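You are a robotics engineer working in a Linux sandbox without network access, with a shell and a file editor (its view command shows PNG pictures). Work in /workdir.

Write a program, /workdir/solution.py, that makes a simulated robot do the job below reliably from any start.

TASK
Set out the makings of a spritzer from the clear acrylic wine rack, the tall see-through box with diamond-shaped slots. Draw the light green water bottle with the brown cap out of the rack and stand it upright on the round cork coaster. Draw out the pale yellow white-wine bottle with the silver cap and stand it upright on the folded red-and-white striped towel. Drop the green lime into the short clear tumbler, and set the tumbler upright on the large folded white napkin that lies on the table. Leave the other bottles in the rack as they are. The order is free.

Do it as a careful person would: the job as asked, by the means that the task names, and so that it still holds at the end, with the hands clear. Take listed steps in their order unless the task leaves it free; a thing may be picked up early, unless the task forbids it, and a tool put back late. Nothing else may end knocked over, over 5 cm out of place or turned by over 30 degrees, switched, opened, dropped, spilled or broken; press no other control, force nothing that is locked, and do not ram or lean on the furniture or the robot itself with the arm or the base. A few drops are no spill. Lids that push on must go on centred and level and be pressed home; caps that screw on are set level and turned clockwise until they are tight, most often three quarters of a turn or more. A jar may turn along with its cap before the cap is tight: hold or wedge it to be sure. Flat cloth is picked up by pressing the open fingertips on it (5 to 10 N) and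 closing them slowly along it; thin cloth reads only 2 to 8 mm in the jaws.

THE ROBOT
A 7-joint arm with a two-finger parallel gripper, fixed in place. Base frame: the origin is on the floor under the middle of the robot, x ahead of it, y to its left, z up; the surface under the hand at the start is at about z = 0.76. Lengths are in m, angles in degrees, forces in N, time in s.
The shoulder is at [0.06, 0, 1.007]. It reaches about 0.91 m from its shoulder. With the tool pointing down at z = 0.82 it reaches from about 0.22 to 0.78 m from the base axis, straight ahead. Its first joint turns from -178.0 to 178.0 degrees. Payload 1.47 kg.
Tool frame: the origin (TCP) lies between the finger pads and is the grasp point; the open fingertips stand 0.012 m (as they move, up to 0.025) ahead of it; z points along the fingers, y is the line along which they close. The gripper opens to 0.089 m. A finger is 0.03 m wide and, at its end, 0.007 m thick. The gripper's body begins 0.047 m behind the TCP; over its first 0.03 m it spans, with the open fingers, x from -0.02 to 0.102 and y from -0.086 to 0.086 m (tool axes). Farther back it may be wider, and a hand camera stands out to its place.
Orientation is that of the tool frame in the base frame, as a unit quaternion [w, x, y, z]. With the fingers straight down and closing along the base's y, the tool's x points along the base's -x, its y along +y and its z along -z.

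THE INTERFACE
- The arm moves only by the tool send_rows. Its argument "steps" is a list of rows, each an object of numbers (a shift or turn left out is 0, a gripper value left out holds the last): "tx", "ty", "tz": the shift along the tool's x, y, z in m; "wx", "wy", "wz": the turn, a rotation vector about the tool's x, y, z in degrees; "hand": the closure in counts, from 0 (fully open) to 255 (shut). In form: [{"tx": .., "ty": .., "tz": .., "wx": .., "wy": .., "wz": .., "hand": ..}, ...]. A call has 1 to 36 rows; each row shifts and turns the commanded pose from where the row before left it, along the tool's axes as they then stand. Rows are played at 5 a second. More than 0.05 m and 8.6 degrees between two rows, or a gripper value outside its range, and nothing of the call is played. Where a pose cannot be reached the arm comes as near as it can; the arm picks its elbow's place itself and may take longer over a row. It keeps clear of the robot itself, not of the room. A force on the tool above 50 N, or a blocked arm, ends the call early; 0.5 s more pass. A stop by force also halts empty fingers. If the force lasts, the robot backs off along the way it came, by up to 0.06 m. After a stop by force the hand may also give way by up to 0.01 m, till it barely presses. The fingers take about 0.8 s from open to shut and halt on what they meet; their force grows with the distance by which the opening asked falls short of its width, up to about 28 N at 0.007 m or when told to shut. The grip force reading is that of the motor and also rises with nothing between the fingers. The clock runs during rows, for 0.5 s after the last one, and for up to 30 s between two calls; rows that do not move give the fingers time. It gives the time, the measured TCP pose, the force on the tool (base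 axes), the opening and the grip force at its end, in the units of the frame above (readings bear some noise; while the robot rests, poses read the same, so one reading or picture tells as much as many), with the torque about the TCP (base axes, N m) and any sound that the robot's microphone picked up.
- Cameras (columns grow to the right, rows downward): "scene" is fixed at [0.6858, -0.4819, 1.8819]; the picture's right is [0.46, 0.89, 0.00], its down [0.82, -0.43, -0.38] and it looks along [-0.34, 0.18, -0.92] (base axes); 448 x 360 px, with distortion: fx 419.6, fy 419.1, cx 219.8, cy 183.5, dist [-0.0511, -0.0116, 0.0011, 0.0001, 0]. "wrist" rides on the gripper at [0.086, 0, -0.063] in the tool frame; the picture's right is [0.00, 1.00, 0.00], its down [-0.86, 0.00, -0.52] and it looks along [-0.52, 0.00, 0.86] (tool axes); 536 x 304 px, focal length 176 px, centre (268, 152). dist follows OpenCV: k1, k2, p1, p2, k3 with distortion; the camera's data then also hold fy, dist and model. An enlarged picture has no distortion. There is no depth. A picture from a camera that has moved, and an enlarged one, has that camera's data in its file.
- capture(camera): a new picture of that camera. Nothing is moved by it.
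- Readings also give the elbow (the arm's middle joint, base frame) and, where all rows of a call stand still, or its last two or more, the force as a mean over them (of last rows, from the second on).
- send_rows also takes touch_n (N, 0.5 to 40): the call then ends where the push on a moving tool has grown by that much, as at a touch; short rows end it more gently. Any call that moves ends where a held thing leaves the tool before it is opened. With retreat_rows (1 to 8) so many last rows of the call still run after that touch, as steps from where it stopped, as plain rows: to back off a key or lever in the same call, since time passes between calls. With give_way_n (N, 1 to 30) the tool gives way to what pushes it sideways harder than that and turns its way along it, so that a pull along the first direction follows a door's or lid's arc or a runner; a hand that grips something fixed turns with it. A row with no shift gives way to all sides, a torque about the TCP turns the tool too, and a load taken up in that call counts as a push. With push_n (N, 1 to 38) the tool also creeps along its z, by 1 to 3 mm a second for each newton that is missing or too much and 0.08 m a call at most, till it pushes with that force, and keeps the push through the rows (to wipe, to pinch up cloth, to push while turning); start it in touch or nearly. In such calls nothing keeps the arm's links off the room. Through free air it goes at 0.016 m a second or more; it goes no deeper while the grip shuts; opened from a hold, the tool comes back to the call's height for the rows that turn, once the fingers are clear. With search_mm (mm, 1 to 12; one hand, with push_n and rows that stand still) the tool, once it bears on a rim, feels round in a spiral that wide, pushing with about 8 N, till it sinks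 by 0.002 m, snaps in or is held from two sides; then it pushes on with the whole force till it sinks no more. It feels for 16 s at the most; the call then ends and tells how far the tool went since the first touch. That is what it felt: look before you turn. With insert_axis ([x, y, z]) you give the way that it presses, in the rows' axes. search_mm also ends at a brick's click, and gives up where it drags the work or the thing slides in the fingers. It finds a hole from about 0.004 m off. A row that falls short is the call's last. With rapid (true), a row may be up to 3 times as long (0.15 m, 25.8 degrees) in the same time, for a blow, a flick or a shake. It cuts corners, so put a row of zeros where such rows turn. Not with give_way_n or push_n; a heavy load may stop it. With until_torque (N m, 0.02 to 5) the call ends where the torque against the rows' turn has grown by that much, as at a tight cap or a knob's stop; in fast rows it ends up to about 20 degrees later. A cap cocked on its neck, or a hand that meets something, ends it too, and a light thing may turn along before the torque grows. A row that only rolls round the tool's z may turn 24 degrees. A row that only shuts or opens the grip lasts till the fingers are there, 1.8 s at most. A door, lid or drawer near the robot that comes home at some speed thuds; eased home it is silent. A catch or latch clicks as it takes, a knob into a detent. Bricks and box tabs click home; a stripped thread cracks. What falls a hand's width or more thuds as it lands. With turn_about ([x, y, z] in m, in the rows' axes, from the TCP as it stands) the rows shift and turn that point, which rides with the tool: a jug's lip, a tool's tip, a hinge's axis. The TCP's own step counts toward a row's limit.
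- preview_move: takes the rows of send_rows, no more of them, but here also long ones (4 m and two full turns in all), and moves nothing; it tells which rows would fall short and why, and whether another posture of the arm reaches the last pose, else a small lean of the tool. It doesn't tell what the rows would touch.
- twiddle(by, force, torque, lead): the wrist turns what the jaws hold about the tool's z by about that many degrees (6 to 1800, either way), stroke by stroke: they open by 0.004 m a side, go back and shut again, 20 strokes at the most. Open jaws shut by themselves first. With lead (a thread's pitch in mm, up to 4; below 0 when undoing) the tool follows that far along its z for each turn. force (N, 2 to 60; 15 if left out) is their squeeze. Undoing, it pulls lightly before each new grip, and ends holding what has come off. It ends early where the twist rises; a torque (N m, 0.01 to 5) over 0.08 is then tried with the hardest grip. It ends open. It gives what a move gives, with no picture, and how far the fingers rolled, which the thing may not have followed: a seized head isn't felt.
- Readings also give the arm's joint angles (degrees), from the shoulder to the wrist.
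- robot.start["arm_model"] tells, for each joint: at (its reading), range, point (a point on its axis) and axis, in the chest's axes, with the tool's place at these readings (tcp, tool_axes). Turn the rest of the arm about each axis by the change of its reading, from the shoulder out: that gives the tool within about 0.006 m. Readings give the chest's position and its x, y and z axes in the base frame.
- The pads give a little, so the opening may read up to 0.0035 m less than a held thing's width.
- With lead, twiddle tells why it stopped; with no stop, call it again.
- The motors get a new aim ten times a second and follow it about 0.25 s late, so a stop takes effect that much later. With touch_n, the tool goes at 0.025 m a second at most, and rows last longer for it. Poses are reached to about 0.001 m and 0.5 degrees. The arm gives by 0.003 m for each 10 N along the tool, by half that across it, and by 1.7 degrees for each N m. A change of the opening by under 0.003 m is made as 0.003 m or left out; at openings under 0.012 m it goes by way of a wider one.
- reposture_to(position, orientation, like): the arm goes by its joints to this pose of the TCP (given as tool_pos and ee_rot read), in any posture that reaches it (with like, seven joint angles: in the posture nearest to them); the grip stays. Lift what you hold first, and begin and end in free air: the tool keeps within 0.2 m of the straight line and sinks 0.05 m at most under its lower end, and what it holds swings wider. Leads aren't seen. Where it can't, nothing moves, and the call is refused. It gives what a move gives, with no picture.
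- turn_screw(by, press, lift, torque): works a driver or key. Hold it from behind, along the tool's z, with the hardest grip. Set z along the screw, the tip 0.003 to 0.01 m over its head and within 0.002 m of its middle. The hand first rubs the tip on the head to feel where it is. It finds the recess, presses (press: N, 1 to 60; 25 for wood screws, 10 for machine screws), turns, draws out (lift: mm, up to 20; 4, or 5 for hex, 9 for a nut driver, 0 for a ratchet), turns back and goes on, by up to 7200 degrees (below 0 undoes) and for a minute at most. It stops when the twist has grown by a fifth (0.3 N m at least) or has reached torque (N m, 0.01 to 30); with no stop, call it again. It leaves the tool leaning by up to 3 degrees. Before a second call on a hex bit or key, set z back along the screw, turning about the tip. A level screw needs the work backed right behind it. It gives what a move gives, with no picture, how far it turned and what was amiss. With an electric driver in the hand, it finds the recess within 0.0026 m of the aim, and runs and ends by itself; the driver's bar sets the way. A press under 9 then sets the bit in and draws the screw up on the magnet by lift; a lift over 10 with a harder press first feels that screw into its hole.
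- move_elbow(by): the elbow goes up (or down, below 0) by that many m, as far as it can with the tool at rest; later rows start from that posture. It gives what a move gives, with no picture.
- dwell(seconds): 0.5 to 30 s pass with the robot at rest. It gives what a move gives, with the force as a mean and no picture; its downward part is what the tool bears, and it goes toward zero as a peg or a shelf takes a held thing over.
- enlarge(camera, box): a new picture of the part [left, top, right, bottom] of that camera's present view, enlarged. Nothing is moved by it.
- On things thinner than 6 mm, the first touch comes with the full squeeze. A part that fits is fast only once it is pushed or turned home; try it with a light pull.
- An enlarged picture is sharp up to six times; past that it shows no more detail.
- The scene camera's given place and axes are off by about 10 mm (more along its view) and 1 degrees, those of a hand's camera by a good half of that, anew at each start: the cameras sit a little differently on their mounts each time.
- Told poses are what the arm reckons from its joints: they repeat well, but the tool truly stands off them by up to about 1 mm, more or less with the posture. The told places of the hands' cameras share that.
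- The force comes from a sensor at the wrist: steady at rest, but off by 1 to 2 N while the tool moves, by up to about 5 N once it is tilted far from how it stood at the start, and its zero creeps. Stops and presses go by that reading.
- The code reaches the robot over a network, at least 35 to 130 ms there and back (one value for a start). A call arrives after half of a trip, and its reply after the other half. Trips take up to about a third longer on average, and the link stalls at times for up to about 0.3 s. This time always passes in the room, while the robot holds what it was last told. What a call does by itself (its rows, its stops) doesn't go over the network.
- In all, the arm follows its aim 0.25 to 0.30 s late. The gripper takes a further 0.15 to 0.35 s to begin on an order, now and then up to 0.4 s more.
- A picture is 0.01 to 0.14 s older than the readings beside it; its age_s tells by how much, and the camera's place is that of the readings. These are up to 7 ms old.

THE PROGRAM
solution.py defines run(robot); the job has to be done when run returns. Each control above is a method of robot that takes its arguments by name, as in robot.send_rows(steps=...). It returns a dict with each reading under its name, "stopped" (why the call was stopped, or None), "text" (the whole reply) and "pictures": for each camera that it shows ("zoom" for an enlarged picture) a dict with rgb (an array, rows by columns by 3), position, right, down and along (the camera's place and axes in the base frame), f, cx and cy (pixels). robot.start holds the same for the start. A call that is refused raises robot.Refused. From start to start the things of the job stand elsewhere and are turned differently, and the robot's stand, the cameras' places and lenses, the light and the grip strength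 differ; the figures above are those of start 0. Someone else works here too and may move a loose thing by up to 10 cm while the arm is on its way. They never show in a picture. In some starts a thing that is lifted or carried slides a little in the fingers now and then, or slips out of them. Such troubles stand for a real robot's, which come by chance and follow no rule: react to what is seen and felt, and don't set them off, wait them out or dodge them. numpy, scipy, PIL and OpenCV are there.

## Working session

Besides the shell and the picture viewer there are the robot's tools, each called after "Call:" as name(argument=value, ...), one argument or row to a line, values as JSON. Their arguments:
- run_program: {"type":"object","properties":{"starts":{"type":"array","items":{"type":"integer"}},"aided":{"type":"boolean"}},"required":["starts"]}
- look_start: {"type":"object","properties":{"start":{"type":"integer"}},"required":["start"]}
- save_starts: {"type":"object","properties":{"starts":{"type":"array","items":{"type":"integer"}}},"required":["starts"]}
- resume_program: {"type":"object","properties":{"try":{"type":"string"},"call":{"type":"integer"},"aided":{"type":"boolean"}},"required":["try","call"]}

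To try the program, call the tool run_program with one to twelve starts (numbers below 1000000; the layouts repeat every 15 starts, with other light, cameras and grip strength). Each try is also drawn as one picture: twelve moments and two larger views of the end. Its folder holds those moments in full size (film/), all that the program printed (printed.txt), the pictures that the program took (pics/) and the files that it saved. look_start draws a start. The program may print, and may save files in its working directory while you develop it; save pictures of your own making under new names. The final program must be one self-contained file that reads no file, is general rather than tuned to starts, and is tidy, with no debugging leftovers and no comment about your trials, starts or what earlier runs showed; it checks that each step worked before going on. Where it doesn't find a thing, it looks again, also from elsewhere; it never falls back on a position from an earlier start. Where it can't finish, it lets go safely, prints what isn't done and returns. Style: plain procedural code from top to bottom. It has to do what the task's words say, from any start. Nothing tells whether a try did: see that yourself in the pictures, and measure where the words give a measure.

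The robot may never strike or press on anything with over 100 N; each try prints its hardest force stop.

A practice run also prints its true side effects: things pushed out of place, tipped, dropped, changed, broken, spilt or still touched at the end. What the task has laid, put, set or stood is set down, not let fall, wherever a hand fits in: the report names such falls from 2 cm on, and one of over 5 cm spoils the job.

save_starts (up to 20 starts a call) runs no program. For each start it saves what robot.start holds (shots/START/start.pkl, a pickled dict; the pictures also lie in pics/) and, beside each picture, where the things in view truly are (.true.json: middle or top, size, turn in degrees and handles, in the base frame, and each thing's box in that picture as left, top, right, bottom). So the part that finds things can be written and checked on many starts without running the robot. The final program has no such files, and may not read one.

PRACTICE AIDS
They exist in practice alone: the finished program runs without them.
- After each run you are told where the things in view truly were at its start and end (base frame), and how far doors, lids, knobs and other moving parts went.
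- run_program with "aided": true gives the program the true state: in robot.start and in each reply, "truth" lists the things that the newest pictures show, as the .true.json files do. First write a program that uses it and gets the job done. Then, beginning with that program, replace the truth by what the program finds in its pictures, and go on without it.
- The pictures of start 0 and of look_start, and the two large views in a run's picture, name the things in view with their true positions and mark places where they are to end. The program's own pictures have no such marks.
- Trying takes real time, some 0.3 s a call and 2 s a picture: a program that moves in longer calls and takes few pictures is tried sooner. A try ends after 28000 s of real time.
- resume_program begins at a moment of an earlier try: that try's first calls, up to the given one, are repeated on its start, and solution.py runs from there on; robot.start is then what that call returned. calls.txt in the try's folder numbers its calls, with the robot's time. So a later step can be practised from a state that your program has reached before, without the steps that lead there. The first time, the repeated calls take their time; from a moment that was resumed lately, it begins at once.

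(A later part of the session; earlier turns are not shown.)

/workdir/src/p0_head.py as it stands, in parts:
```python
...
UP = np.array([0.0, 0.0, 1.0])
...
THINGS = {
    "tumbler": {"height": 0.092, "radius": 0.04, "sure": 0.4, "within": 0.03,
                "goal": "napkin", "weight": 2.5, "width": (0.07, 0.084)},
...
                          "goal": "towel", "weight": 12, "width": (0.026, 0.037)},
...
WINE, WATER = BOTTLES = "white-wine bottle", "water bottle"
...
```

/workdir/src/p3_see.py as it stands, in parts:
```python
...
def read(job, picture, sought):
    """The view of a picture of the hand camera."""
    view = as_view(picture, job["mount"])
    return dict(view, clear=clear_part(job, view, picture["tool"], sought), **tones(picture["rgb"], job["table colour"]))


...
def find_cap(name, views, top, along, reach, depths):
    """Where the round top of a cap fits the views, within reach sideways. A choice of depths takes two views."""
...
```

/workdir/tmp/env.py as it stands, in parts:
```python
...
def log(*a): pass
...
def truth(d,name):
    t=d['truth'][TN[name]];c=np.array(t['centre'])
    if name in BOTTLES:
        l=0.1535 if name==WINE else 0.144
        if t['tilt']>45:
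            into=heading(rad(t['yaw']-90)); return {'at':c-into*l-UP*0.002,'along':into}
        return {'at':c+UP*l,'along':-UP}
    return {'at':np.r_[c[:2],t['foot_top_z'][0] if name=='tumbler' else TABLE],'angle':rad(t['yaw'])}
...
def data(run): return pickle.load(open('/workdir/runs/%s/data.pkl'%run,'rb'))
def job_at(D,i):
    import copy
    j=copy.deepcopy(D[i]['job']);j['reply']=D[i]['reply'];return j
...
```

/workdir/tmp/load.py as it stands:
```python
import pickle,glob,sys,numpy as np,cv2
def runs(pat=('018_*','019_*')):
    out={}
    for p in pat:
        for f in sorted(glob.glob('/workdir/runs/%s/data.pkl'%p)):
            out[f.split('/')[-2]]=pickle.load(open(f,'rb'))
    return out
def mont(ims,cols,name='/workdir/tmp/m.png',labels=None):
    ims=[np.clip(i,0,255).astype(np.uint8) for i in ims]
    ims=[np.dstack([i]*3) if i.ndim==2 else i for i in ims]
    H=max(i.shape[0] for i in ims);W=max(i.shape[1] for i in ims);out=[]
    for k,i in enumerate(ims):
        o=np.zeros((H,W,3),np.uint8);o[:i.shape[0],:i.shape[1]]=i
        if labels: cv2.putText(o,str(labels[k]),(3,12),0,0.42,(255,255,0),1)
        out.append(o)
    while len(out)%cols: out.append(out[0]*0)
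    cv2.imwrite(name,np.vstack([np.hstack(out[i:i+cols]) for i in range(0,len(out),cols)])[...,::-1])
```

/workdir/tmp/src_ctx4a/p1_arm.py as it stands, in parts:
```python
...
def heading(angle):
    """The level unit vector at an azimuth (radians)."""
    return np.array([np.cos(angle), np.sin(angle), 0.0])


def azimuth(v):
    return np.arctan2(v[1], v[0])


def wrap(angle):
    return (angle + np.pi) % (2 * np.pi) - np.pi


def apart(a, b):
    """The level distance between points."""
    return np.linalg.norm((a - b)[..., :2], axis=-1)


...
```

```bash
cd /workdir; grep -v "^T " runs/024_start38/log.txt | cut -c1-150; grep -n "" runs/024_start40/log.txt | sed -n '/plan white/,/plan water/p' | cut -c1-215; cd tmp; cat > a1.py <<'E'
from env import *
ims=[];lab=[]
for r,idx in (('024_start38',[5,6,7,8]),('024_start40',[17,18])):
    D=data(r)
    for i in idx: ims.append(D[i]['pic']['rgb']*(1.8 if '38' in r else 1));lab.append('%s %d'%(r,i))
mont(ims,3,labels=lab)
E
python a1.py
```

```text
rack 0.70221007 [np.float32(0.8009879), np.float32(0.0)] {'at': array([ 0.5177, -0.6277,  1.127 ]), 'along': array([ 0.7338, -0.6794,  0.    ])}
S coaster 0.78 n=3 pic=3 [ 0.403 -0.69   0.76 ] err [2. 2. 0.]
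S napkin  0.65 n=3 pic=3 [ 0.297 -0.497  0.76 ] err [1. 1. 0.]
S towel   0.74 n=3 pic=3 [ 0.231 -0.66   0.76 ] err [ 0. -0.  0.]
S napkin  0.80 n=3 pic=3 [ 0.297 -0.495  0.76 ] err [-0.  2.  0.]
S coaster 0.94 n=3 pic=3 [ 0.401 -0.688  0.76 ] err [-1.  3.  0.]
S tumbler 0.56 n=3 pic=3 [ 0.674 -0.116  0.76 ] err [-1.  1.  0.]
S lime    0.81 n=3 pic=3 [ 0.44  -0.271  0.76 ] err [0. 3. 0.]
scene [np.float32(0.91), np.float32(0.81), np.float32(0.93)] [[0.003, 0.013, 0.0], [0.003, 0.013, 0.0], [0.004, 0.014, 0.0]]
S white-w 0.59 n=2 pic=6 [ 0.58  -0.475  1.116] err [-48.   3. -10.]
S water b 0.73 n=2 pic=6 [ 0.514 -0.625  1.127] err [4. 1. 1.]
S white-w 0.34 n=2 pic=8 [ 0.578 -0.48   1.135] err [-46.  -2.   9.]
S white-w 0.50 n=2 pic=10 [ 0.566 -0.465  1.118] err [-66.   0.  -8.]
S water b 0.78 n=2 pic=10 [ 0.515 -0.625  1.127] err [4. 1. 1.]
59:plan white-wine bottle 0.61 [6] promise 0.61 seed 10
60:T run_path<travel<approach           t=111.3 p=[0.6432 0.1072 1.2417] dp=[0. 0. 0.] dr=[0. 0. 0.] F=[-0.4, 0.4, 2.3] T=[0.01, 0.3, -0.14] w=0.0888 g=0.0 q=[90, -32, -77, 129, -24, -26, -78]  
61:T run_path<travel<approach           t=113.5 p=[0.6889 0.2075 1.1288] dp=[ 0.3 -0.   0.3] dr=[0.1 0.2 0.2] F=[-0.7, 0.7, 2.0] T=[-0.01, 0.25, -0.2] w=0.0888 g=0.1 q=[136, -36, -115, 122, -24, -41, -105]  
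62:S white-w 0.90 n=1 pic=15 [0.745 0.223 1.125] err [ 0.  0. -1.]
63:T run_path<move<approach             t=114.7 p=[0.7135 0.2213 1.1253] dp=[ 0.1  0.1 -0.2] dr=[0.2 0.2 0.2] F=[-0.4, 0.7, 1.9] T=[-0.01, 0.25, -0.19] w=0.0888 g=0.0 q=[142, -40, -118, 116, -22, -39, -108]  
64:S white-w 0.75 n=1 pic=16 [0.745 0.222 1.127] err [ 0. -1.  1.]
65:T run_path<pick_up<deliver           t=118.5 p=[0.7877 0.2223 1.1264] dp=[-0.7  1.2 -0.4] dr=[0.2 0.2 0.2] F=[-0.7, 0.6, 1.9] T=[0.0, 0.25, -0.19] w=0.0888 g=0.0 q=[150, -52, -120, 96, -27, -29, -110]  
66:T set_jaws<pick_up<deliver           t=120.3 p=[0.7881 0.2218 1.1282] dp=[-0.3  0.7  1.4] dr=[ 0.3 -0.   0.2] F=[-0.4, 0.3, 4.6] T=[0.01, 0.21, -0.16] w=0.0288 g=28.0 q=[150, -52, -120, 96, -27, -29, -110]  
67:T run_path<carry_along<pick_up       t=128.3 p=[0.6772 0.219  1.3038] dp=[0. 0. 0.] dr=[0. 0. 0.] F=[-0.2, 0.2, -10.9] T=[-0.04, 1.39, -0.12] w=0.0292 g=27.6 q=[126, -25, -92, 82, -11, 42, -81]  
68:T run_path<carry_along<pick_up       t=135.4 p=[0.4889 0.217  1.222 ] dp=[0. 0. 0.] dr=[0. 0. 0.] F=[-1.7, -0.2, -11.8] T=[0.0, -0.23, -0.13] w=0.0288 g=27.6 q=[102, -25, -69, 89, 5, 82, -59]  
69:carry [1.] 29 [0.     0.     0.     0.     0.     0.     0.     0.     0.0348 0.3554] 0.4927137
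70:T run_path<carry_along<carry         t=141.9 p=[ 0.5807 -0.1519  1.0653] dp=[ 0.3  0.9 -2.7] dr=[0.3 0.3 0. ] F=[-1.3, 0.3, -11.6] T=[-0.01, -0.25, -0.12] w=0.0288 g=28.4 q=[108, -48, -102, 70, -14, 97, -92]  
71:S towel   0.68 n=1 pic=17 [ 0.579 -0.154  0.76 ] err [-1. -1.  0.]
72:T run_path<carry_along<carry         t=143.6 p=[ 0.5795 -0.1521  1.0654] dp=[0. 0. 0.] dr=[0. 0. 0.] F=[-1.2, 0.3, -11.7] T=[0.01, -0.24, -0.11] w=0.0288 g=28.0 q=[107, -48, -102, 71, -14, 97, -92]  
73:T rest<set_down<deliver              t=144.8 p=[ 0.5795 -0.1529  1.0652] dp=[ 0.  -0.8 -0.2] dr=[-0.   0.  -0.2] F=[-1.3, 0.0, -11.6] T=[0.01, -0.23, -0.11] w=0.0288 g=27.8 q=[107, -48, -102, 71, -14, 97, -92]  
74:T run_path<move<set_down             t=147.5 p=[ 0.5794 -0.1529  1.0407] dp=[0. 0. 0.] dr=[0. 0. 0.] F=[-1.3, 0.2, -10.0] T=[0.03, -0.3, -0.13] w=0.0288 g=27.8 q=[105, -49, -101, 75, -15, 94, -93] stopped in row 
75:T rest<set_down<deliver              t=148.8 p=[ 0.5794 -0.1529  1.0407] dp=[0. 0. 0.] dr=[0. 0. 0.] F=[-1.3, 0.4, -10.5] T=[0.0, -0.27, -0.13] w=0.0288 g=27.6 q=[105, -49, -101, 75, -15, 94, -93]  
76:T run_path<move<set_down             t=149.6 p=[ 0.5789 -0.1528  1.0406] dp=[-0.5  0.1  2.7] dr=[-0.1 -0.1  0.1] F=[-1.8, 0.2, -4.2] T=[0.02, -0.3, -0.13] w=0.0288 g=28.2 q=[105, -49, -101, 76, -15, 93, -93]  
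77:T rest<set_down<deliver              t=150.8 p=[ 0.5785 -0.1531  1.0402] dp=[-0.9 -0.2  2.3] dr=[-0.  -0.2  0. ] F=[-1.7, 0.4, -1.6] T=[0.05, -0.36, -0.12] w=0.0288 g=28.2 q=[105, -49, -101, 76, -15, 93, -93]  
78:T run_path<move<set_down             t=151.6 p=[ 0.5787 -0.1531  1.0398] dp=[0. 0. 0.] dr=[0. 0. 0.] F=[-2.2, 0.2, 1.2] T=[0.01, -0.34, -0.13] w=0.0288 g=27.6 q=[105, -49, -101, 76, -15, 93, -93]  
79:T rest<set_down<deliver              t=152.9 p=[ 0.5788 -0.153   1.0396] dp=[ 0.1  0.1 -0.2] dr=[0. 0. 0.] F=[-2.0, 0.4, 0.9] T=[0.01, -0.37, -0.13] w=0.0288 g=27.9 q=[105, -49, -101, 76, -15, 93, -93]  
80:T set_jaws<loosen<let_go             t=155.4 p=[ 0.5792 -0.1543  1.0414] dp=[ 0.5 -1.2  1.6] dr=[-0.   0.4 -0.1] F=[-2.5, 0.5, 1.0] T=[0.0, -0.13, -0.1] w=0.0368 g=1.0 q=[105, -50, -101, 74, -15, 94, -93]  
81:T set_jaws<let_go<set_down           t=157.1 p=[ 0.5792 -0.1545  1.0417] dp=[ 0.5 -1.4  1.9] dr=[ 0.   0.  -0.1] F=[-2.6, 0.3, 0.9] T=[0.0, -0.18, -0.12] w=0.0888 g=0.0 q=[105, -50, -101, 75, -15, 94, -93]  
82:T run_path<move<let_go               t=158.9 p=[ 0.5791 -0.1955  1.1035] dp=[0. 0. 0.] dr=[0. 0. 0.] F=[-1.3, 0.3, 0.0] T=[0.0, -0.18, -0.12] w=0.0888 g=0.2 q=[116, -52, -104, 49, -17, 111, -94]  
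83:S white-w 0.38 n=1 pic=18 [ 0.56  -0.154  1.079] err [18. -0.  2.]
84:T run_path<travel<go                 t=163.2 p=[ 0.4386 -0.1662  1.2202] dp=[ 0.7 -0.3 -0.2] dr=[-0.3  0.   0.3] F=[1.2, 0.2, 0.9] T=[0.06, 0.23, -0.05] w=0.0888 g=0.0 q=[9, -45, -28, 126, -3, 52, -24]  
85:S white-w 0.24 n=1 pic=19 [ 0.587 -0.15   1.079] err [45.  3.  2.]
86:T run_path<travel<go                 t=167.1 p=[ 0.4635 -0.0728  1.2206] dp=[ 0.9 -0.4  0.2] dr=[-0.   0.2  0. ] F=[1.7, 0.0, 0.6] T=[0.1, 0.29, -0.11] w=0.0888 g=0.0 q=[-7, -39, 5, 127, -24, 55, 40]  
87:S white-w 0.47 n=2 pic=20 [ 0.542 -0.154  1.072] err [ 0. -0. -5.]
88:plan water bottle 0.76 [1] promise 1.00 seed 15
```

View /workdir/tmp/m.png

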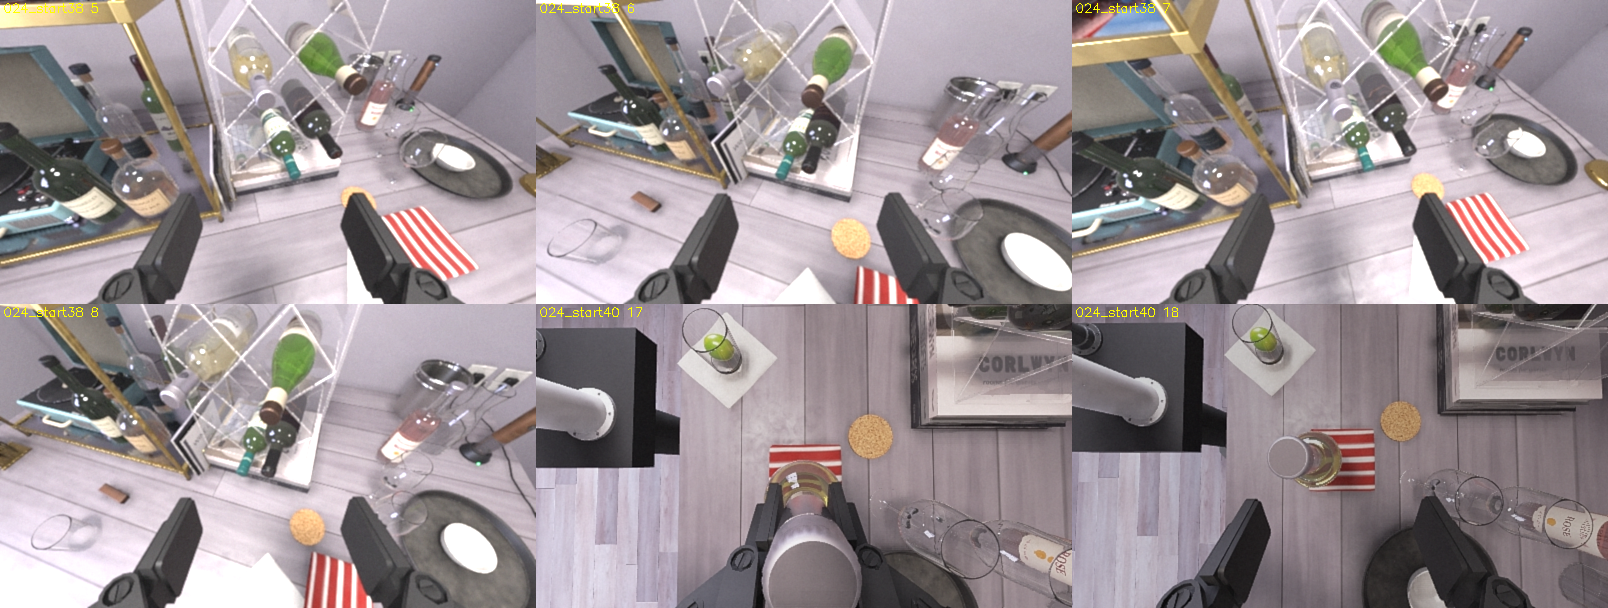

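```bash
cd /workdir/tmp; cat > a7.py <<'E'
from env import *
import re
for d in sorted(glob.glob('/workdir/runs/02[134]_*')):
    D=data(os.path.basename(d));L=open(d+'/log.txt').read().split('\n');out=[]
    for name in BOTTLES:
        idx=[i for i,x in enumerate(D) if x['tag'].startswith('deliver') and name in x['job']['seen'] and x['job']['seen'][name]['along'][2]<-0.9]
        if not idx: continue
        x=D[idx[0]];t=truth(x,name);R=x['pic']['tool'][1];h=heading(azimuth(R[:,2]));y=np.cross(h,UP)
        e=(t['at']-x['job']['seen'][name]['at'])*1000
        into=x['job']['rack'][1][:,0]
        # grip side: tool z at the grip vs rack left
        g=[z for z in D[:idx[0]] if z['tag'].startswith('look_again<stays')][-1];side=np.sign(g['pic']['tool'][1][:,2]@x['job']['rack'][1][:,1])
        rest=[l for l in L if l.startswith('T rest<set_down')]
        goal=truth(x,THINGS[name]['goal'])['at']
        out.append('%s side %+d fwd %+3.0f side %+3.0f  off goal %2.0f'%(name[:3],side,e@h,e@y*side,apart(t['at'],goal)*1000))
    print(d[-11:],' | '.join(out))
E
python a7.py
```

```text
021_start17 whi side +1 fwd  +7 side  -1  off goal  6 | wat side -1 fwd +15 side  -1  off goal 15
021_start18 whi side +1 fwd  -1 side  -0  off goal  4 | wat side +1 fwd  +5 side  +0  off goal  6
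021_start19 whi side +1 fwd  +2 side  -5  off goal  4 | wat side -1 fwd  +4 side  -0  off goal  1
021_start20 whi side +1 fwd  +3 side  -4  off goal  4 | wat side -1 fwd  +1 side -10  off goal 19
021_start21 whi side +1 fwd  -2 side  -1  off goal  3 | wat side +1 fwd  +7 side  +3  off goal  7
021_start22 whi side +1 fwd  +1 side  -1  off goal  2 | wat side -1 fwd  +7 side  +0  off goal  8
021_start23 whi side +1 fwd +12 side  +4  off goal 15 | wat side -1 fwd +10 side  +1  off goal  9
021_start24 whi side +1 fwd  +7 side  +0  off goal 18 | wat side -1 fwd  +7 side  -1  off goal 13
021_start25 whi side +1 fwd  -6 side  -2  off goal  7 | wat side -1 fwd  +9 side  +0  off goal  7
021_start26 whi side +1 fwd  -0 side  -7  off goal  5 | wat side -1 fwd  +6 side  -1  off goal  6
023_start17 whi side +1 fwd  +3 side  -1  off goal  5 | wat side -1 fwd  +6 side  -0  off goal  5
023_start23 whi side +1 fwd  -1 side  +1  off goal  5 | wat side -1 fwd  +6 side  -0  off goal  4
023_start27 whi side +1 fwd  +6 side  +2  off goal 26 | wat side -1 fwd  +5 side  -0  off goal  9
023_start28 whi side +1 fwd  +1 side  +1  off goal  6 | wat side +1 fwd  +6 side  -3  off goal  6
023_start29 whi side +1 fwd  -4 side  -4  off goal  9 | wat side +1 fwd  +2 side  -1  off goal  4
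023_start30 whi side +1 fwd  +4 side  -7  off goal  8 | wat side -1 fwd  +5 side  +1  off goal  6
023_start31 whi side +1 fwd  -0 side  -4  off goal  4 | wat side -1 fwd  +7 side  -0  off goal  6
023_start32 whi side +1 fwd  -2 side  -3  off goal  7 | wat side +1 fwd  +8 side  +3  off goal  4
023_start33 whi side +1 fwd  +4 side  -5  off goal  2 | wat side -1 fwd  +6 side  +0  off goal  5
023_start34 whi side +1 fwd  +6 side  +4  off goal  5 | wat side -1 fwd  +2 side  -1  off goal  2
024_start35 whi side +1 fwd  +1 side  -2  off goal  2 | wat side -1 fwd  +4 side  -9  off goal 18
024_start36 whi side +1 fwd  +2 side  -3  off goal  2 | wat side -1 fwd  +8 side  -1  off goal  5
024_start37 whi side +1 fwd  +3 side  -2  off goal  7 | wat side -1 fwd  +7 side  +1  off goal  6
024_start38 
024_start39 whi side +1 fwd  +4 side  -1  off goal 12 | wat side -1 fwd  +9 side  -1  off goal 10
024_start40 whi side +1 fwd  -0 side -37  off goal 38 | wat side -1 fwd  +8 side  -0  off goal  7
024_start41 whi side +1 fwd  -3 side  -5  off goal  7 | wat side -1 fwd  +4 side  -1  off goal  5
024_start42 whi side +1 fwd  +4 side  -1  off goal 22 | wat side -1 fwd  +7 side  -1  off goal 14
024_start43 whi side +1 fwd  -1 side  +3  off goal  4 | wat side -1 fwd  +3 side  -5  off goal 10
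024_start44 whi side +1 fwd  -6 side  +2  off goal 13 | wat side -1 fwd  +6 side  -1  off goal  4
024_start45 whi side +1 fwd  +0 side  -4  off goal  2 | wat side -1 fwd  +6 side  -0  off goal  5
024_start46 whi side +1 fwd  +6 side  -2  off goal  3 | wat side -1 fwd  +5 side  +0  off goal  7
```

View /workdir/runs/024_start40/film.png

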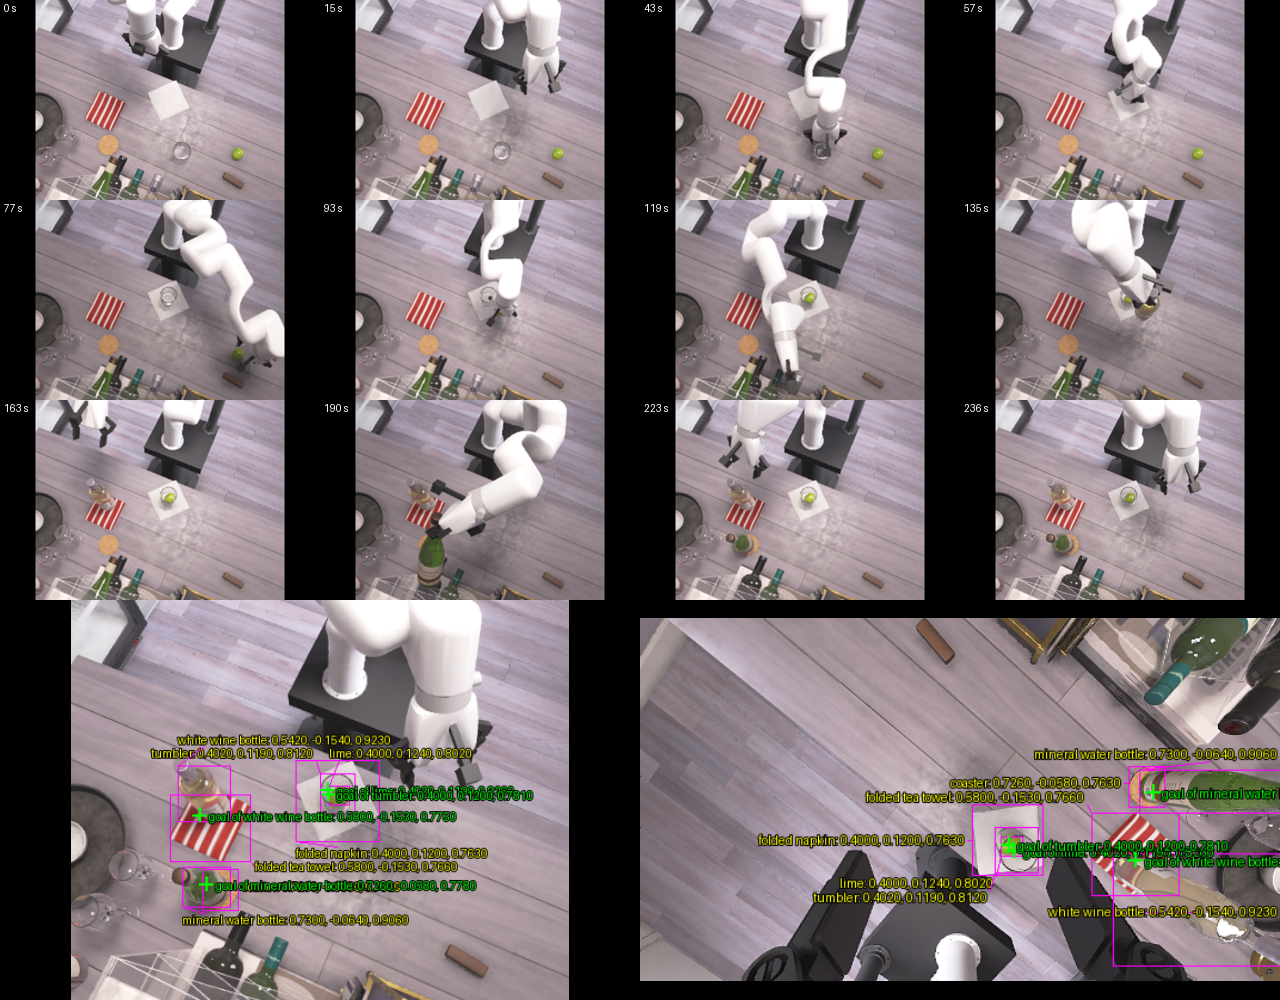

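```bash
cd /workdir/tmp; cat > a8.py <<'E'
from env import *
for d in sorted(glob.glob('/workdir/runs/02[134]_*')):
    D=data(os.path.basename(d))
    idx=[i for i,x in enumerate(D) if 'measure_rack' in x['tag']][:2]
    job=job_at(D,idx[0]);out=[]
    tw=truth(D[idx[1]],WATER);R=np.column_stack([tw['along'],np.cross(UP,tw['along']),UP])
    yaw=np.degrees(wrap(azimuth(job['rack'][1][:,0])-azimuth(tw['along'])))
    e0=(job['seen'][WATER]['at']-tw['at'])@R*1000
    res={}
    for name in (WATER,WINE):
        views=[read(job,D[i]['pic'],name) for i in idx];t=truth(D[idx[1]],name)
        sc,f=find_cap(name,views,t['at'],job['rack'][1][:,0],0.008,np.arange(-0.016,0.017,0.002))
        res[name]=f['at']
        sc2,f2=find_cap(name,views,t['at'],job['rack'][1][:,0],0.03,np.arange(-0.05,0.031,0.002))
        out.append('%s %.2f %s wide %.2f'%(name[:3],sc,((f['at']-t['at'])@R*1000).round().astype(int),sc2))
    ac=res[WINE]-res[WATER]+R[:,0]*0.008
    print(d[-11:],'yaw0 %+.1f yaw %+.1f'%(yaw,np.degrees(np.arctan2(-ac@R[:,0],ac@R[:,1]))),e0.round().astype(int),' | '.join(out))
E
python a8.py
```

```text
021_start17 yaw0 +0.2 yaw +1.0 [ 1 -1  1] wat 0.77 [ 2 -2  2] wide 0.77 | whi 0.49 [-1 -2  0] wide 0.49
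021_start18 yaw0 +2.5 yaw +0.4 [12 -3  1] wat 0.77 [2 0 1] wide 0.77 | whi 0.71 [1 1 1] wide 0.71
021_start19 yaw0 +1.5 yaw +0.3 [10 -3  1] wat 0.79 [1 0 1] wide 0.79 | whi 0.65 [-1 -1  1] wide 0.65
021_start20 yaw0 +2.9 yaw +0.4 [ 4 -2  1] wat 0.71 [ 0 -2  2] wide 0.71 | whi 0.71 [-2  0  3] wide 0.71
021_start21 yaw0 +2.4 yaw +0.9 [13 -2  1] wat 0.79 [3 1 0] wide 0.79 | whi 0.69 [0 1 2] wide 0.69
021_start22 yaw0 +3.3 yaw +2.0 [9 1 1] wat 0.68 [ 4  1 -1] wide 0.68 | whi 0.64 [-2  0  3] wide 0.64
021_start23 yaw0 +4.3 yaw +0.1 [14 -6  1] wat 0.82 [0 0 0] wide 0.82 | whi 0.62 [0 1 0] wide 0.62
021_start24 yaw0 +0.8 yaw +0.2 [11 -3  1] wat 0.76 [2 0 3] wide 0.76 | whi 0.70 [0 1 2] wide 0.70
021_start25 yaw0 -0.9 yaw +0.6 [4 5 1] wat 0.70 [2 2 1] wide 0.70 | whi 0.63 [0 2 2] wide 0.63
021_start26 yaw0 +2.8 yaw +2.2 [ 0 -3  1] wat 0.76 [4 0 1] wide 0.76 | whi 0.60 [-2  0  4] wide 0.60
023_start17 yaw0 +0.2 yaw +1.0 [ 1 -1  1] wat 0.75 [ 2 -2  2] wide 0.75 | whi 0.52 [-2 -2  0] wide 0.52
023_start23 yaw0 +4.2 yaw -0.0 [13 -5  1] wat 0.81 [0 0 0] wide 0.81 | whi 0.64 [0 1 0] wide 0.64
023_start27 yaw0 +3.0 yaw +0.8 [ 6 -3  1] wat 0.82 [2 1 1] wide 0.82 | whi 0.57 [0 1 2] wide 0.57
023_start28 yaw0 +3.2 yaw +1.3 [ 6 -2  1] wat 0.80 [3 1 1] wide 0.80 | whi 0.60 [0 3 2] wide 0.60
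023_start29 yaw0 +2.0 yaw +0.8 [4 1 1] wat 0.77 [ 1 -1  2] wide 0.77 | whi 0.60 [-1  0  3] wide 0.60
023_start30 yaw0 +0.6 yaw +1.2 [ 9 -2  1] wat 0.78 [ 4 -1  1] wide 0.78 | whi 0.62 [0 1 4] wide 0.62
023_start31 yaw0 +1.8 yaw +1.9 [14 -1  1] wat 0.71 [3 0 1] wide 0.71 | whi 0.64 [-2  0  4] wide 0.64
023_start32 yaw0 +1.8 yaw +0.7 [ 6 -1  1] wat 0.80 [ 4  5 -2] wide 0.80 | whi 0.57 [2 6 0] wide 0.57
023_start33 yaw0 +1.7 yaw +1.2 [ 7 -1  1] wat 0.76 [2 1 0] wide 0.76 | whi 0.59 [-2  2  1] wide 0.59
023_start34 yaw0 +0.8 yaw +1.0 [8 2 1] wat 0.71 [ 3 -1 -1] wide 0.71 | whi 0.67 [0 1 1] wide 0.67
024_start35 yaw0 +4.2 yaw -0.0 [ 4 -2  1] wat 0.77 [0 0 1] wide 0.77 | whi 0.61 [0 1 3] wide 0.61
024_start36 yaw0 +2.0 yaw +1.0 [16 -4  1] wat 0.77 [3 0 2] wide 0.77 | whi 0.65 [ 0 -1  4] wide 0.65
024_start37 yaw0 +4.6 yaw -0.1 [16 -3  1] wat 0.73 [ 2 -1  0] wide 0.73 | whi 0.59 [2 2 2] wide 0.59
024_start38 yaw0 +2.2 yaw +1.6 [8 1 1] wat 0.72 [4 1 1] wide 0.72 | whi 0.57 [0 2 3] wide 0.59
024_start39 yaw0 +2.1 yaw +0.0 [ 9 -3  1] wat 0.77 [ 0 -2  1] wide 0.77 | whi 0.65 [ 0 -1  0] wide 0.65
024_start40 yaw0 +1.9 yaw +1.0 [14  0  1] wat 0.71 [3 1 1] wide 0.71 | whi 0.68 [0 3 2] wide 0.68
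024_start41 yaw0 +0.4 yaw +1.8 [9 1 1] wat 0.73 [4 0 1] wide 0.73 | whi 0.62 [-2  1  4] wide 0.62
024_start42 yaw0 +3.1 yaw +0.6 [ 2 -2  1] wat 0.77 [0 0 0] wide 0.77 | whi 0.60 [-2  0  2] wide 0.60
024_start43 yaw0 +2.6 yaw +0.4 [ 6 -1  1] wat 0.70 [ 1 -1  0] wide 0.70 | whi 0.62 [-1  0  2] wide 0.62
024_start44 yaw0 +0.2 yaw +0.5 [2 1 1] wat 0.75 [2 0 3] wide 0.75 | whi 0.59 [1 0 4] wide 0.59
024_start45 yaw0 +0.4 yaw +0.8 [6 0 1] wat 0.66 [ 1 -1 -1] wide 0.66 | whi 0.61 [-1  1  1] wide 0.61
024_start46 yaw0 -0.6 yaw -0.6 [11  0  1] wat 0.76 [ 0 -1  0] wide 0.76 | whi 0.66 [2 1 1] wide 0.66
```

```bash
cd /workdir; ls; cat dev.sh build.sh; wc -l src/*.py; cat src/p0_head.py src/p1_arm.py
```

```text
build.sh
dev.sh
pics
runs
shots
solution.py
src
start0
tmp
#!/bin/bash
/workdir/build.sh p0_head.py p1_arm.py p2_move.py p3_see.py p4_look.py p4_plan.py p5_steps.py dbg.py
#!/bin/bash
cd /workdir/src; cat "$@" > ../solution.py
   39 src/dbg.py
   58 src/p0_head.py
  237 src/p1_arm.py
   66 src/p2_move.py
  322 src/p3_see.py
  135 src/p4_bottle.py
  202 src/p4_look.py
  235 src/p4_plan.py
  221 src/p5_steps.py
   43 src/see_aided.py
   54 src/t1.py
   30 src/t2.py
   24 src/t3.py
   14 src/t4.py
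 1680 total
"""Set out the makings of a spritzer: two bottles from the rack, and a lime in a tumbler."""

from itertools import chain, product

import cv2
import numpy as np
from scipy import ndimage
from scipy.optimize import least_squares
from scipy.spatial.transform import Rotation

rad = np.radians
UP = np.array([0.0, 0.0, 1.0])
TABLE = 0.76
ELBOW_STRETCHED = rad(28)
OPEN, SHUT, FULL_WIDTH = 0, 255, 0.089

# Sizes in m, weights in N. "width" is what the jaws should read when they hold the thing, and
# "sure" is the score from which it counts as seen. For a bottle, "out" is how far it sticks out of
# the rack. On a goal, a thing may be aimed "leeway" off the middle and has to end "within" of it.
THINGS = {
    "tumbler": {"height": 0.092, "radius": 0.04, "sure": 0.4, "within": 0.03,
                "goal": "napkin", "weight": 2.5, "width": (0.07, 0.084)},
    "lime": {"height": 0.046, "radius": 0.03, "sure": 0.4, "goal": "tumbler", "weight": 0.5, "width": (0.038, 0.063)},
    "white-wine bottle": {"height": 0.305, "radius": 0.038, "sure": 0.4, "out": 0.106, "cap hue": 0,
                          "goal": "towel", "weight": 12, "width": (0.026, 0.037)},
    "water bottle": {"height": 0.2835, "radius": 0.039, "sure": 0.4, "out": 0.098, "cap hue": 0.15 - 0.14j,
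                     "goal": "coaster", "weight": 10.5, "width": (0.027, 0.039)},
    "napkin": {"height": 0.007, "radius": 0.083, "sure": 0.48, "leeway": 0.02, "within": 0.04},
    "towel": {"height": 0.014, "radius": 0.078, "sure": 0.45, "leeway": 0.02, "within": 0.045},
    "coaster": {"height": 0.006, "radius": 0.05, "sure": 0.5, "leeway": 0.01, "within": 0.024},
}
WINE, WATER = BOTTLES = "white-wine bottle", "water bottle"
ORDER = "tumbler", "lime", WINE, WATER
MATS = "towel", "napkin", "coaster"
CLOTHS = {"towel": 0.062, "napkin": 0.083}
NECK_GRIP = 0.046
SLOT_PITCH, SLOT_HEIGHT = 0.153, TABLE + 0.367
HOVER = 0.035
NEARBY, ASTRAY, ANYWHERE = 0.02, 0.13, 0.7

# Places to look from: azimuth off the rack, distance, height over the table, heading, pitch.
TABLE_VIEWS = [(-22, 0.5, 0.43, -28, 65), (0, 0.5, 0.44, 0, 62), (22, 0.5, 0.43, 28, 65)]
SEARCH_VIEWS = [(30, 0.42, 0.4, 10, 60), (0, 0.38, 0.4, 0, 70), (-30, 0.42, 0.4, -10, 60), (10, 0.58, 0.46, 60, 60)]
RACK_VIEWS = [(0, 0.52, 0.54, 0, 28), (-15, 0.52, 0.54, -5, 28), (15, 0.52, 0.54, 5, 28)]

# The hand as balls (x, y, z, radius) in the tool frame: body, knuckles and camera; open fingers.
HAND = np.array([(0, 0, -0.125, 0.045), (0, 0.02, -0.09, 0.04), (0, -0.02, -0.09, 0.04),
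                 (0, 0.06, -0.06, 0.026), (0, -0.06, -0.06, 0.026),
                 (0.086, 0, -0.068, 0.023), (0.06, 0, -0.11, 0.02), (-0.048, 0, -0.1, 0.022)])
OPEN_HAND = np.vstack([HAND, [(0, 0.053, -0.025, 0.017), (0, -0.053, -0.025, 0.017),
                              (0, 0.046, 0, 0.014), (0, -0.046, 0, 0.014)]])
MAST = np.array([-0.09, 0.165, 0.7])


class Setback(Exception):
    """A step went wrong or can't be carried out; the message says why."""
FINGERTIPS = np.array([(0.013, -0.0496, 0.0097), (0.013, 0.0498, 0.0097)])
DBG = {}
# ---------------------------------------------------------------- geometry

def unit(v):
    return v / np.linalg.norm(v, axis=-1, keepdims=True)


def heading(angle):
    """The level unit vector at an azimuth (radians)."""
    return np.array([np.cos(angle), np.sin(angle), 0.0])


def azimuth(v):
    return np.arctan2(v[1], v[0])


def wrap(angle):
    return (angle + np.pi) % (2 * np.pi) - np.pi


def apart(a, b):
    """The level distance between points."""
    return np.linalg.norm((a - b)[..., :2], axis=-1)


def turn(axis, angle):
    return Rotation.from_rotvec(unit(np.asarray(axis, float)) * angle).as_matrix()


def tool_axes(angle, pitch, roll=0.0):
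    """Tool axes with the fingers toward an azimuth, pitched down; camera on top at roll 0."""
    z = heading(angle) * np.cos(pitch) - UP * np.sin(pitch)
    y = heading(angle - np.pi / 2)
    return np.column_stack([np.cross(y, z), y, z]) @ turn(UP, roll)


def line(start, end, step=0.02, swing=rad(5)):
    """Poses from start (left out) to end, straight and evenly spaced."""
    (p0, r0), (p1, r1) = start, end
    spin = Rotation.from_matrix(r1 @ r0.T).as_rotvec()
    count = int(max(np.linalg.norm(p1 - p0) / step, np.linalg.norm(spin) / swing)) + 1
    return [(p0 + (p1 - p0) * s, Rotation.from_rotvec(spin * s).as_matrix() @ r0)
            for s in np.arange(1, count + 1) / count]


def dense(start, poses, step, swing):
    """The path from start through the poses, in as many steps as keep each of them short."""
    path = []
    for pose, following in zip(poses, poses[1:] + [None]):
        last = path[-1] if path else start
        if following is None or len(line(last, following, step, swing)) > 1:
            path += line(last, pose, step, swing)
    return path


def backed_off(pose, distance):
    return pose[0] - pose[1][:, 2] * distance, pose[1]


def raised(pose, height):
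    return pose[0] + UP * height, pose[1]


# ---------------------------------------------------------------- arm model

def arm_model(start):
    """The arm's joints in the base frame, from the robot's own description."""
    told = start["arm_model"]
    origin, axes = np.array(start["chest position"]), np.array(start["chest axes"]).T
    axis = unit(np.array(told["axis"]) @ axes.T)
    camera = start["pictures"]["scene"]
    eye, along = np.array(camera["position"]), np.array(camera["along"])
    return {"ahead": heading(azimuth(eye + along * (TABLE - eye[2]) / along[2])),
            "at": rad(told["at"]), "range": rad(told["range"]), "axis": axis,
            "cross": np.array([np.cross(np.eye(3), a) for a in axis]),
            "point": origin + np.array(told["point"]) @ axes.T,
            "tcp": origin + axes @ told["tcp"], "tool": axes @ np.array(told["tool_axes"]).T}


def kinematics(arm, q):
    """Joint points, joint axes, TCP and tool axes for postures q (..., 7)."""
    rot = np.broadcast_to(np.eye(3), q.shape[:-1] + (3, 3))
    shift, points, axes = 0.0, [], []
    for i, cross in enumerate(arm["cross"]):
        points.append(rot @ arm["point"][i] + shift)
        axes.append(rot @ arm["axis"][i])
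        angle = (q[..., i] - arm["at"][i])[..., None, None]
        rot = rot @ (np.eye(3) + np.sin(angle) * cross + (1 - np.cos(angle)) * (cross @ cross))
        shift = points[-1] - rot @ arm["point"][i]
    return np.stack(points, -2), np.stack(axes, -2), rot @ arm["tcp"] + shift, rot @ arm["tool"]


def jacobians(arm, q):
    """TCP, tool axes and the transposed Jacobian, with turns counted at a lever of 0.3 m."""
    points, joints, tcp, tool = kinematics(arm, q)
    return tcp, tool, np.concatenate([np.cross(joints, tcp[..., None, :] - points), 0.3 * joints], -1)


def solve(arm, q, position, axes, rounds):
    """Least joint motion from postures q (n, 7) to a pose; also how far each still misses it."""
    for _ in range(rounds):
        tcp, tool, jacobian = jacobians(arm, q)
        spin = Rotation.from_matrix(axes @ tool.swapaxes(1, 2)).as_rotvec()
        error = np.hstack([position - tcp, 0.3 * spin])
        gram = jacobian.swapaxes(1, 2) @ jacobian + 1e-4 * np.eye(6)
        step = (jacobian @ np.linalg.solve(gram, error[..., None]))[..., 0]
        q = q + step * np.minimum(1, 0.5 / (np.abs(step).max(1, keepdims=True) + 1e-9))
    return q, np.linalg.norm(error, axis=1)


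def postures(arm, pose, tries=60):
    """Distinct postures that reach a pose within the joints' ranges."""
    low, high = arm["range"].T
    seeds = np.random.default_rng(0).uniform(0.8 * low, 0.8 * high, (tries, 7))
    q, miss = solve(arm, seeds, *pose, rounds=30)
    q = wrap(q)
    found = []
    for one in q[(miss < 1e-3) & (joint_room(arm, q) > 0)]:
        if all(np.abs(one - other).max() > rad(15) for other in found):
            found.append(one)
    return np.reshape(found, (-1, 7))


def joint_room(arm, q):
    """How far the postures stay from the joint limits and from a stretched elbow (radians)."""
    low, high = arm["range"].T.copy()
    low[3] = ELBOW_STRETCHED
    return np.minimum(q - low, high - q).min(-1) - rad(4)


def box(frame, low, high, radius=0.0):
    """An obstacle: a box in a frame (origin, axes), grown by a radius."""
    return frame[0], frame[1], np.array(low, float), np.array(high, float), radius


def column(foot, height, radius):
    """An upright round obstacle."""
    core = 0.45 * radius
    return box((foot, np.eye(3)), (-core, -core, 0), (core, core, height - core), radius - core)


def gaps_to(obstacles, balls, radii):
    """The least gap between balls (..., n, 3) and the obstacles."""
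    gap = np.inf
    for origin, axes, low, high, radius in obstacles:
        local = (balls - origin) @ axes
        outside = np.linalg.norm(local - np.clip(local, low, high), axis=-1)
        gap = np.minimum(gap, (outside - radii).min(-1) - radius)
    return gap


def arm_balls(arm, q, hand):
    """The centres and radii of balls that make up the arm's links and then the hand."""
    points, joints, tcp, tool = kinematics(arm, q)
    shoulder, elbow, wrist, flange = (points[..., i, :] for i in (1, 3, 4, 6))
    forearm, fingers = joints[..., 4, :], joints[..., 6, :]
    links = [((shoulder + elbow) / 2, 0.09), (elbow, 0.1), (wrist - 0.3 * forearm, 0.07),
             (wrist - 0.2 * forearm, 0.06), (wrist - 0.1 * forearm, 0.075), (wrist, 0.085),
             (flange - 0.1 * fingers, 0.06), (flange - 0.03 * fingers, 0.05)]
    balls = np.concatenate([np.stack([centre for centre, _ in links], -2),
                            tcp[..., None, :] + hand[:, :3] @ tool.swapaxes(-1, -2)], -2)
    return balls, np.r_[[radius for _, radius in links], hand[:, 3]]


def clearance(arm, q, obstacles, hand):
    """The least gap between arm and hand (balls in the tool frame) and the room or the robot."""
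    balls, radii = arm_balls(arm, q, hand)
    links = len(radii) - len(hand)
    gap = (balls[..., 2] - radii)[..., :links + len(HAND)].min(-1) - TABLE
    gap = np.minimum(gap, gaps_to(obstacles, balls, radii))
    upper_arm, elbow, forearm, _, _, wrist = (balls[..., i, :] for i in range(6))
    shoulder = 2 * upper_arm - elbow
    own = ((MAST, MAST + 1.3 * UP, 0.02, 0), (shoulder, shoulder - 0.3 * UP, 0.085, 4),
           (shoulder, elbow, 0.075, 4), (forearm, wrist + (forearm - wrist) / 6, 0.05, links))
    for start, end, radius, first in own:
        link, offset = (end - start)[..., None, :], balls[..., first:, :] - start[..., None, :]
        share = np.clip((offset * link).sum(-1) / (link * link).sum(-1), 0, 1)
        distance = np.linalg.norm(offset - share[..., None] * link, axis=-1)
        gap = np.minimum(gap, 2 * ((distance - radii[first:]).min(-1) - radius))
    return gap


def follow(arm, q, path, obstacles, hand, wanted=0.03):
    """Where postures q (n, 7) end when the tool runs through a path, and how well each does.

    A pose of the path may hold one value for each posture. The grade is 1 at best and lies below
    0 where the arm can't follow or would touch something. wanted is the gap that counts as full,
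    for all poses or for each."""
    grade, track = np.ones(len(q)), []
    lack = np.clip(0.008 - clearance(arm, q, obstacles, hand), 0, None)
    for position, axes in path:
        q, miss = solve(arm, q, position, axes, rounds=3)
        grade[miss > 1e-3] = -1
        track.append(q)
    track = np.array(track)
    grade = np.minimum(grade, joint_room(arm, track).min(0) / rad(20))
    alive = grade > 0
    jacobian = jacobians(arm, track[:, alive])[2]
    agility = np.sqrt(np.abs(np.linalg.eigvalsh(jacobian.swapaxes(-1, -2) @ jacobian)[..., 0]))
    allowed = np.linspace(1, -3, len(track)).clip(0)[:, None] * lack[alive]
    gaps = (clearance(arm, track[:, alive], obstacles, hand) + allowed) / np.reshape(wanted, (-1, 1))
    grade[alive] = np.minimum(grade[alive], np.minimum(gaps, (agility - 0.015) / 0.03).min(0))
    return q, grade


def routes(arm, start, pose, obstacles, hand, seed, count=240):
    """Ways of the tool from posture start to a pose, which end in various postures.

    The arm picks its own posture as it follows the tool, so the way decides how it arrives.
    Returns the ways (positions, axes), the postures at their ends and their grades, best first."""
    random = np.random.default_rng(seed)
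    position, axes = kinematics(arm, start)[2:]
    goals = postures(arm, pose)
    goals = goals[np.argsort(np.linalg.norm(goals - start, axis=1))]
    share = np.linspace(0, 1, 41)[1:, None, None]
    spin = Rotation.from_matrix(pose[1] @ axes.T).as_rotvec()
    positions = position + share * (pose[0] - position)
    turns = Rotation.from_rotvec(share[:, 0] * spin).as_matrix()[:, None] @ axes
    if len(goals):
        goal = goals[(random.random(count) ** 2 * len(goals)).astype(int)]
        bend = random.normal(0, 1, (count, 7)) * random.random((count, 1))
        curved = kinematics(arm, start + share * (goal - start) + 4 * share * (1 - share) * bend)[2:]
        positions, turns = np.hstack([positions, curved[0]]), np.hstack([turns, curved[1]])
    midway = min(0.055, 0.03 + 0.1 * np.linalg.norm(pose[0] - position))
    wanted = np.interp(share.ravel(), (0, 0.3, 0.8, 1), (0.015, midway, midway, 0.03))
    obstacles = obstacles + [box((UP * TABLE, np.eye(3)), (-2, -2, -1), (2, 2, 0.06))]
    q, grade = follow(arm, np.tile(start, (positions.shape[1], 1)), zip(positions, turns), obstacles, hand, wanted)
    length = (np.linalg.norm(np.diff(positions, axis=0), axis=-1)
              + 0.15 * np.linalg.norm(np.diff(turns, axis=0), axis=(-1, -2))).sum(0)
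    grade = np.minimum(1, grade / 0.7) / (1 + 0.4 * (length - length[0]))
    astray = (positions[..., 2] > 1.55) | (positions @ arm["ahead"] < 0.1)
    grade[astray[8:].any(0)] = -1
    order = [i for i in np.argsort(-grade) if grade[i] > 0]
    kept = []
    for i in order:
        if all(np.abs(q[i] - q[k]).max() > rad(12) for k in kept):
            kept.append(i)
    return [list(zip(positions[:, i], turns[:, i])) for i in kept], q[kept], grade[kept]
```

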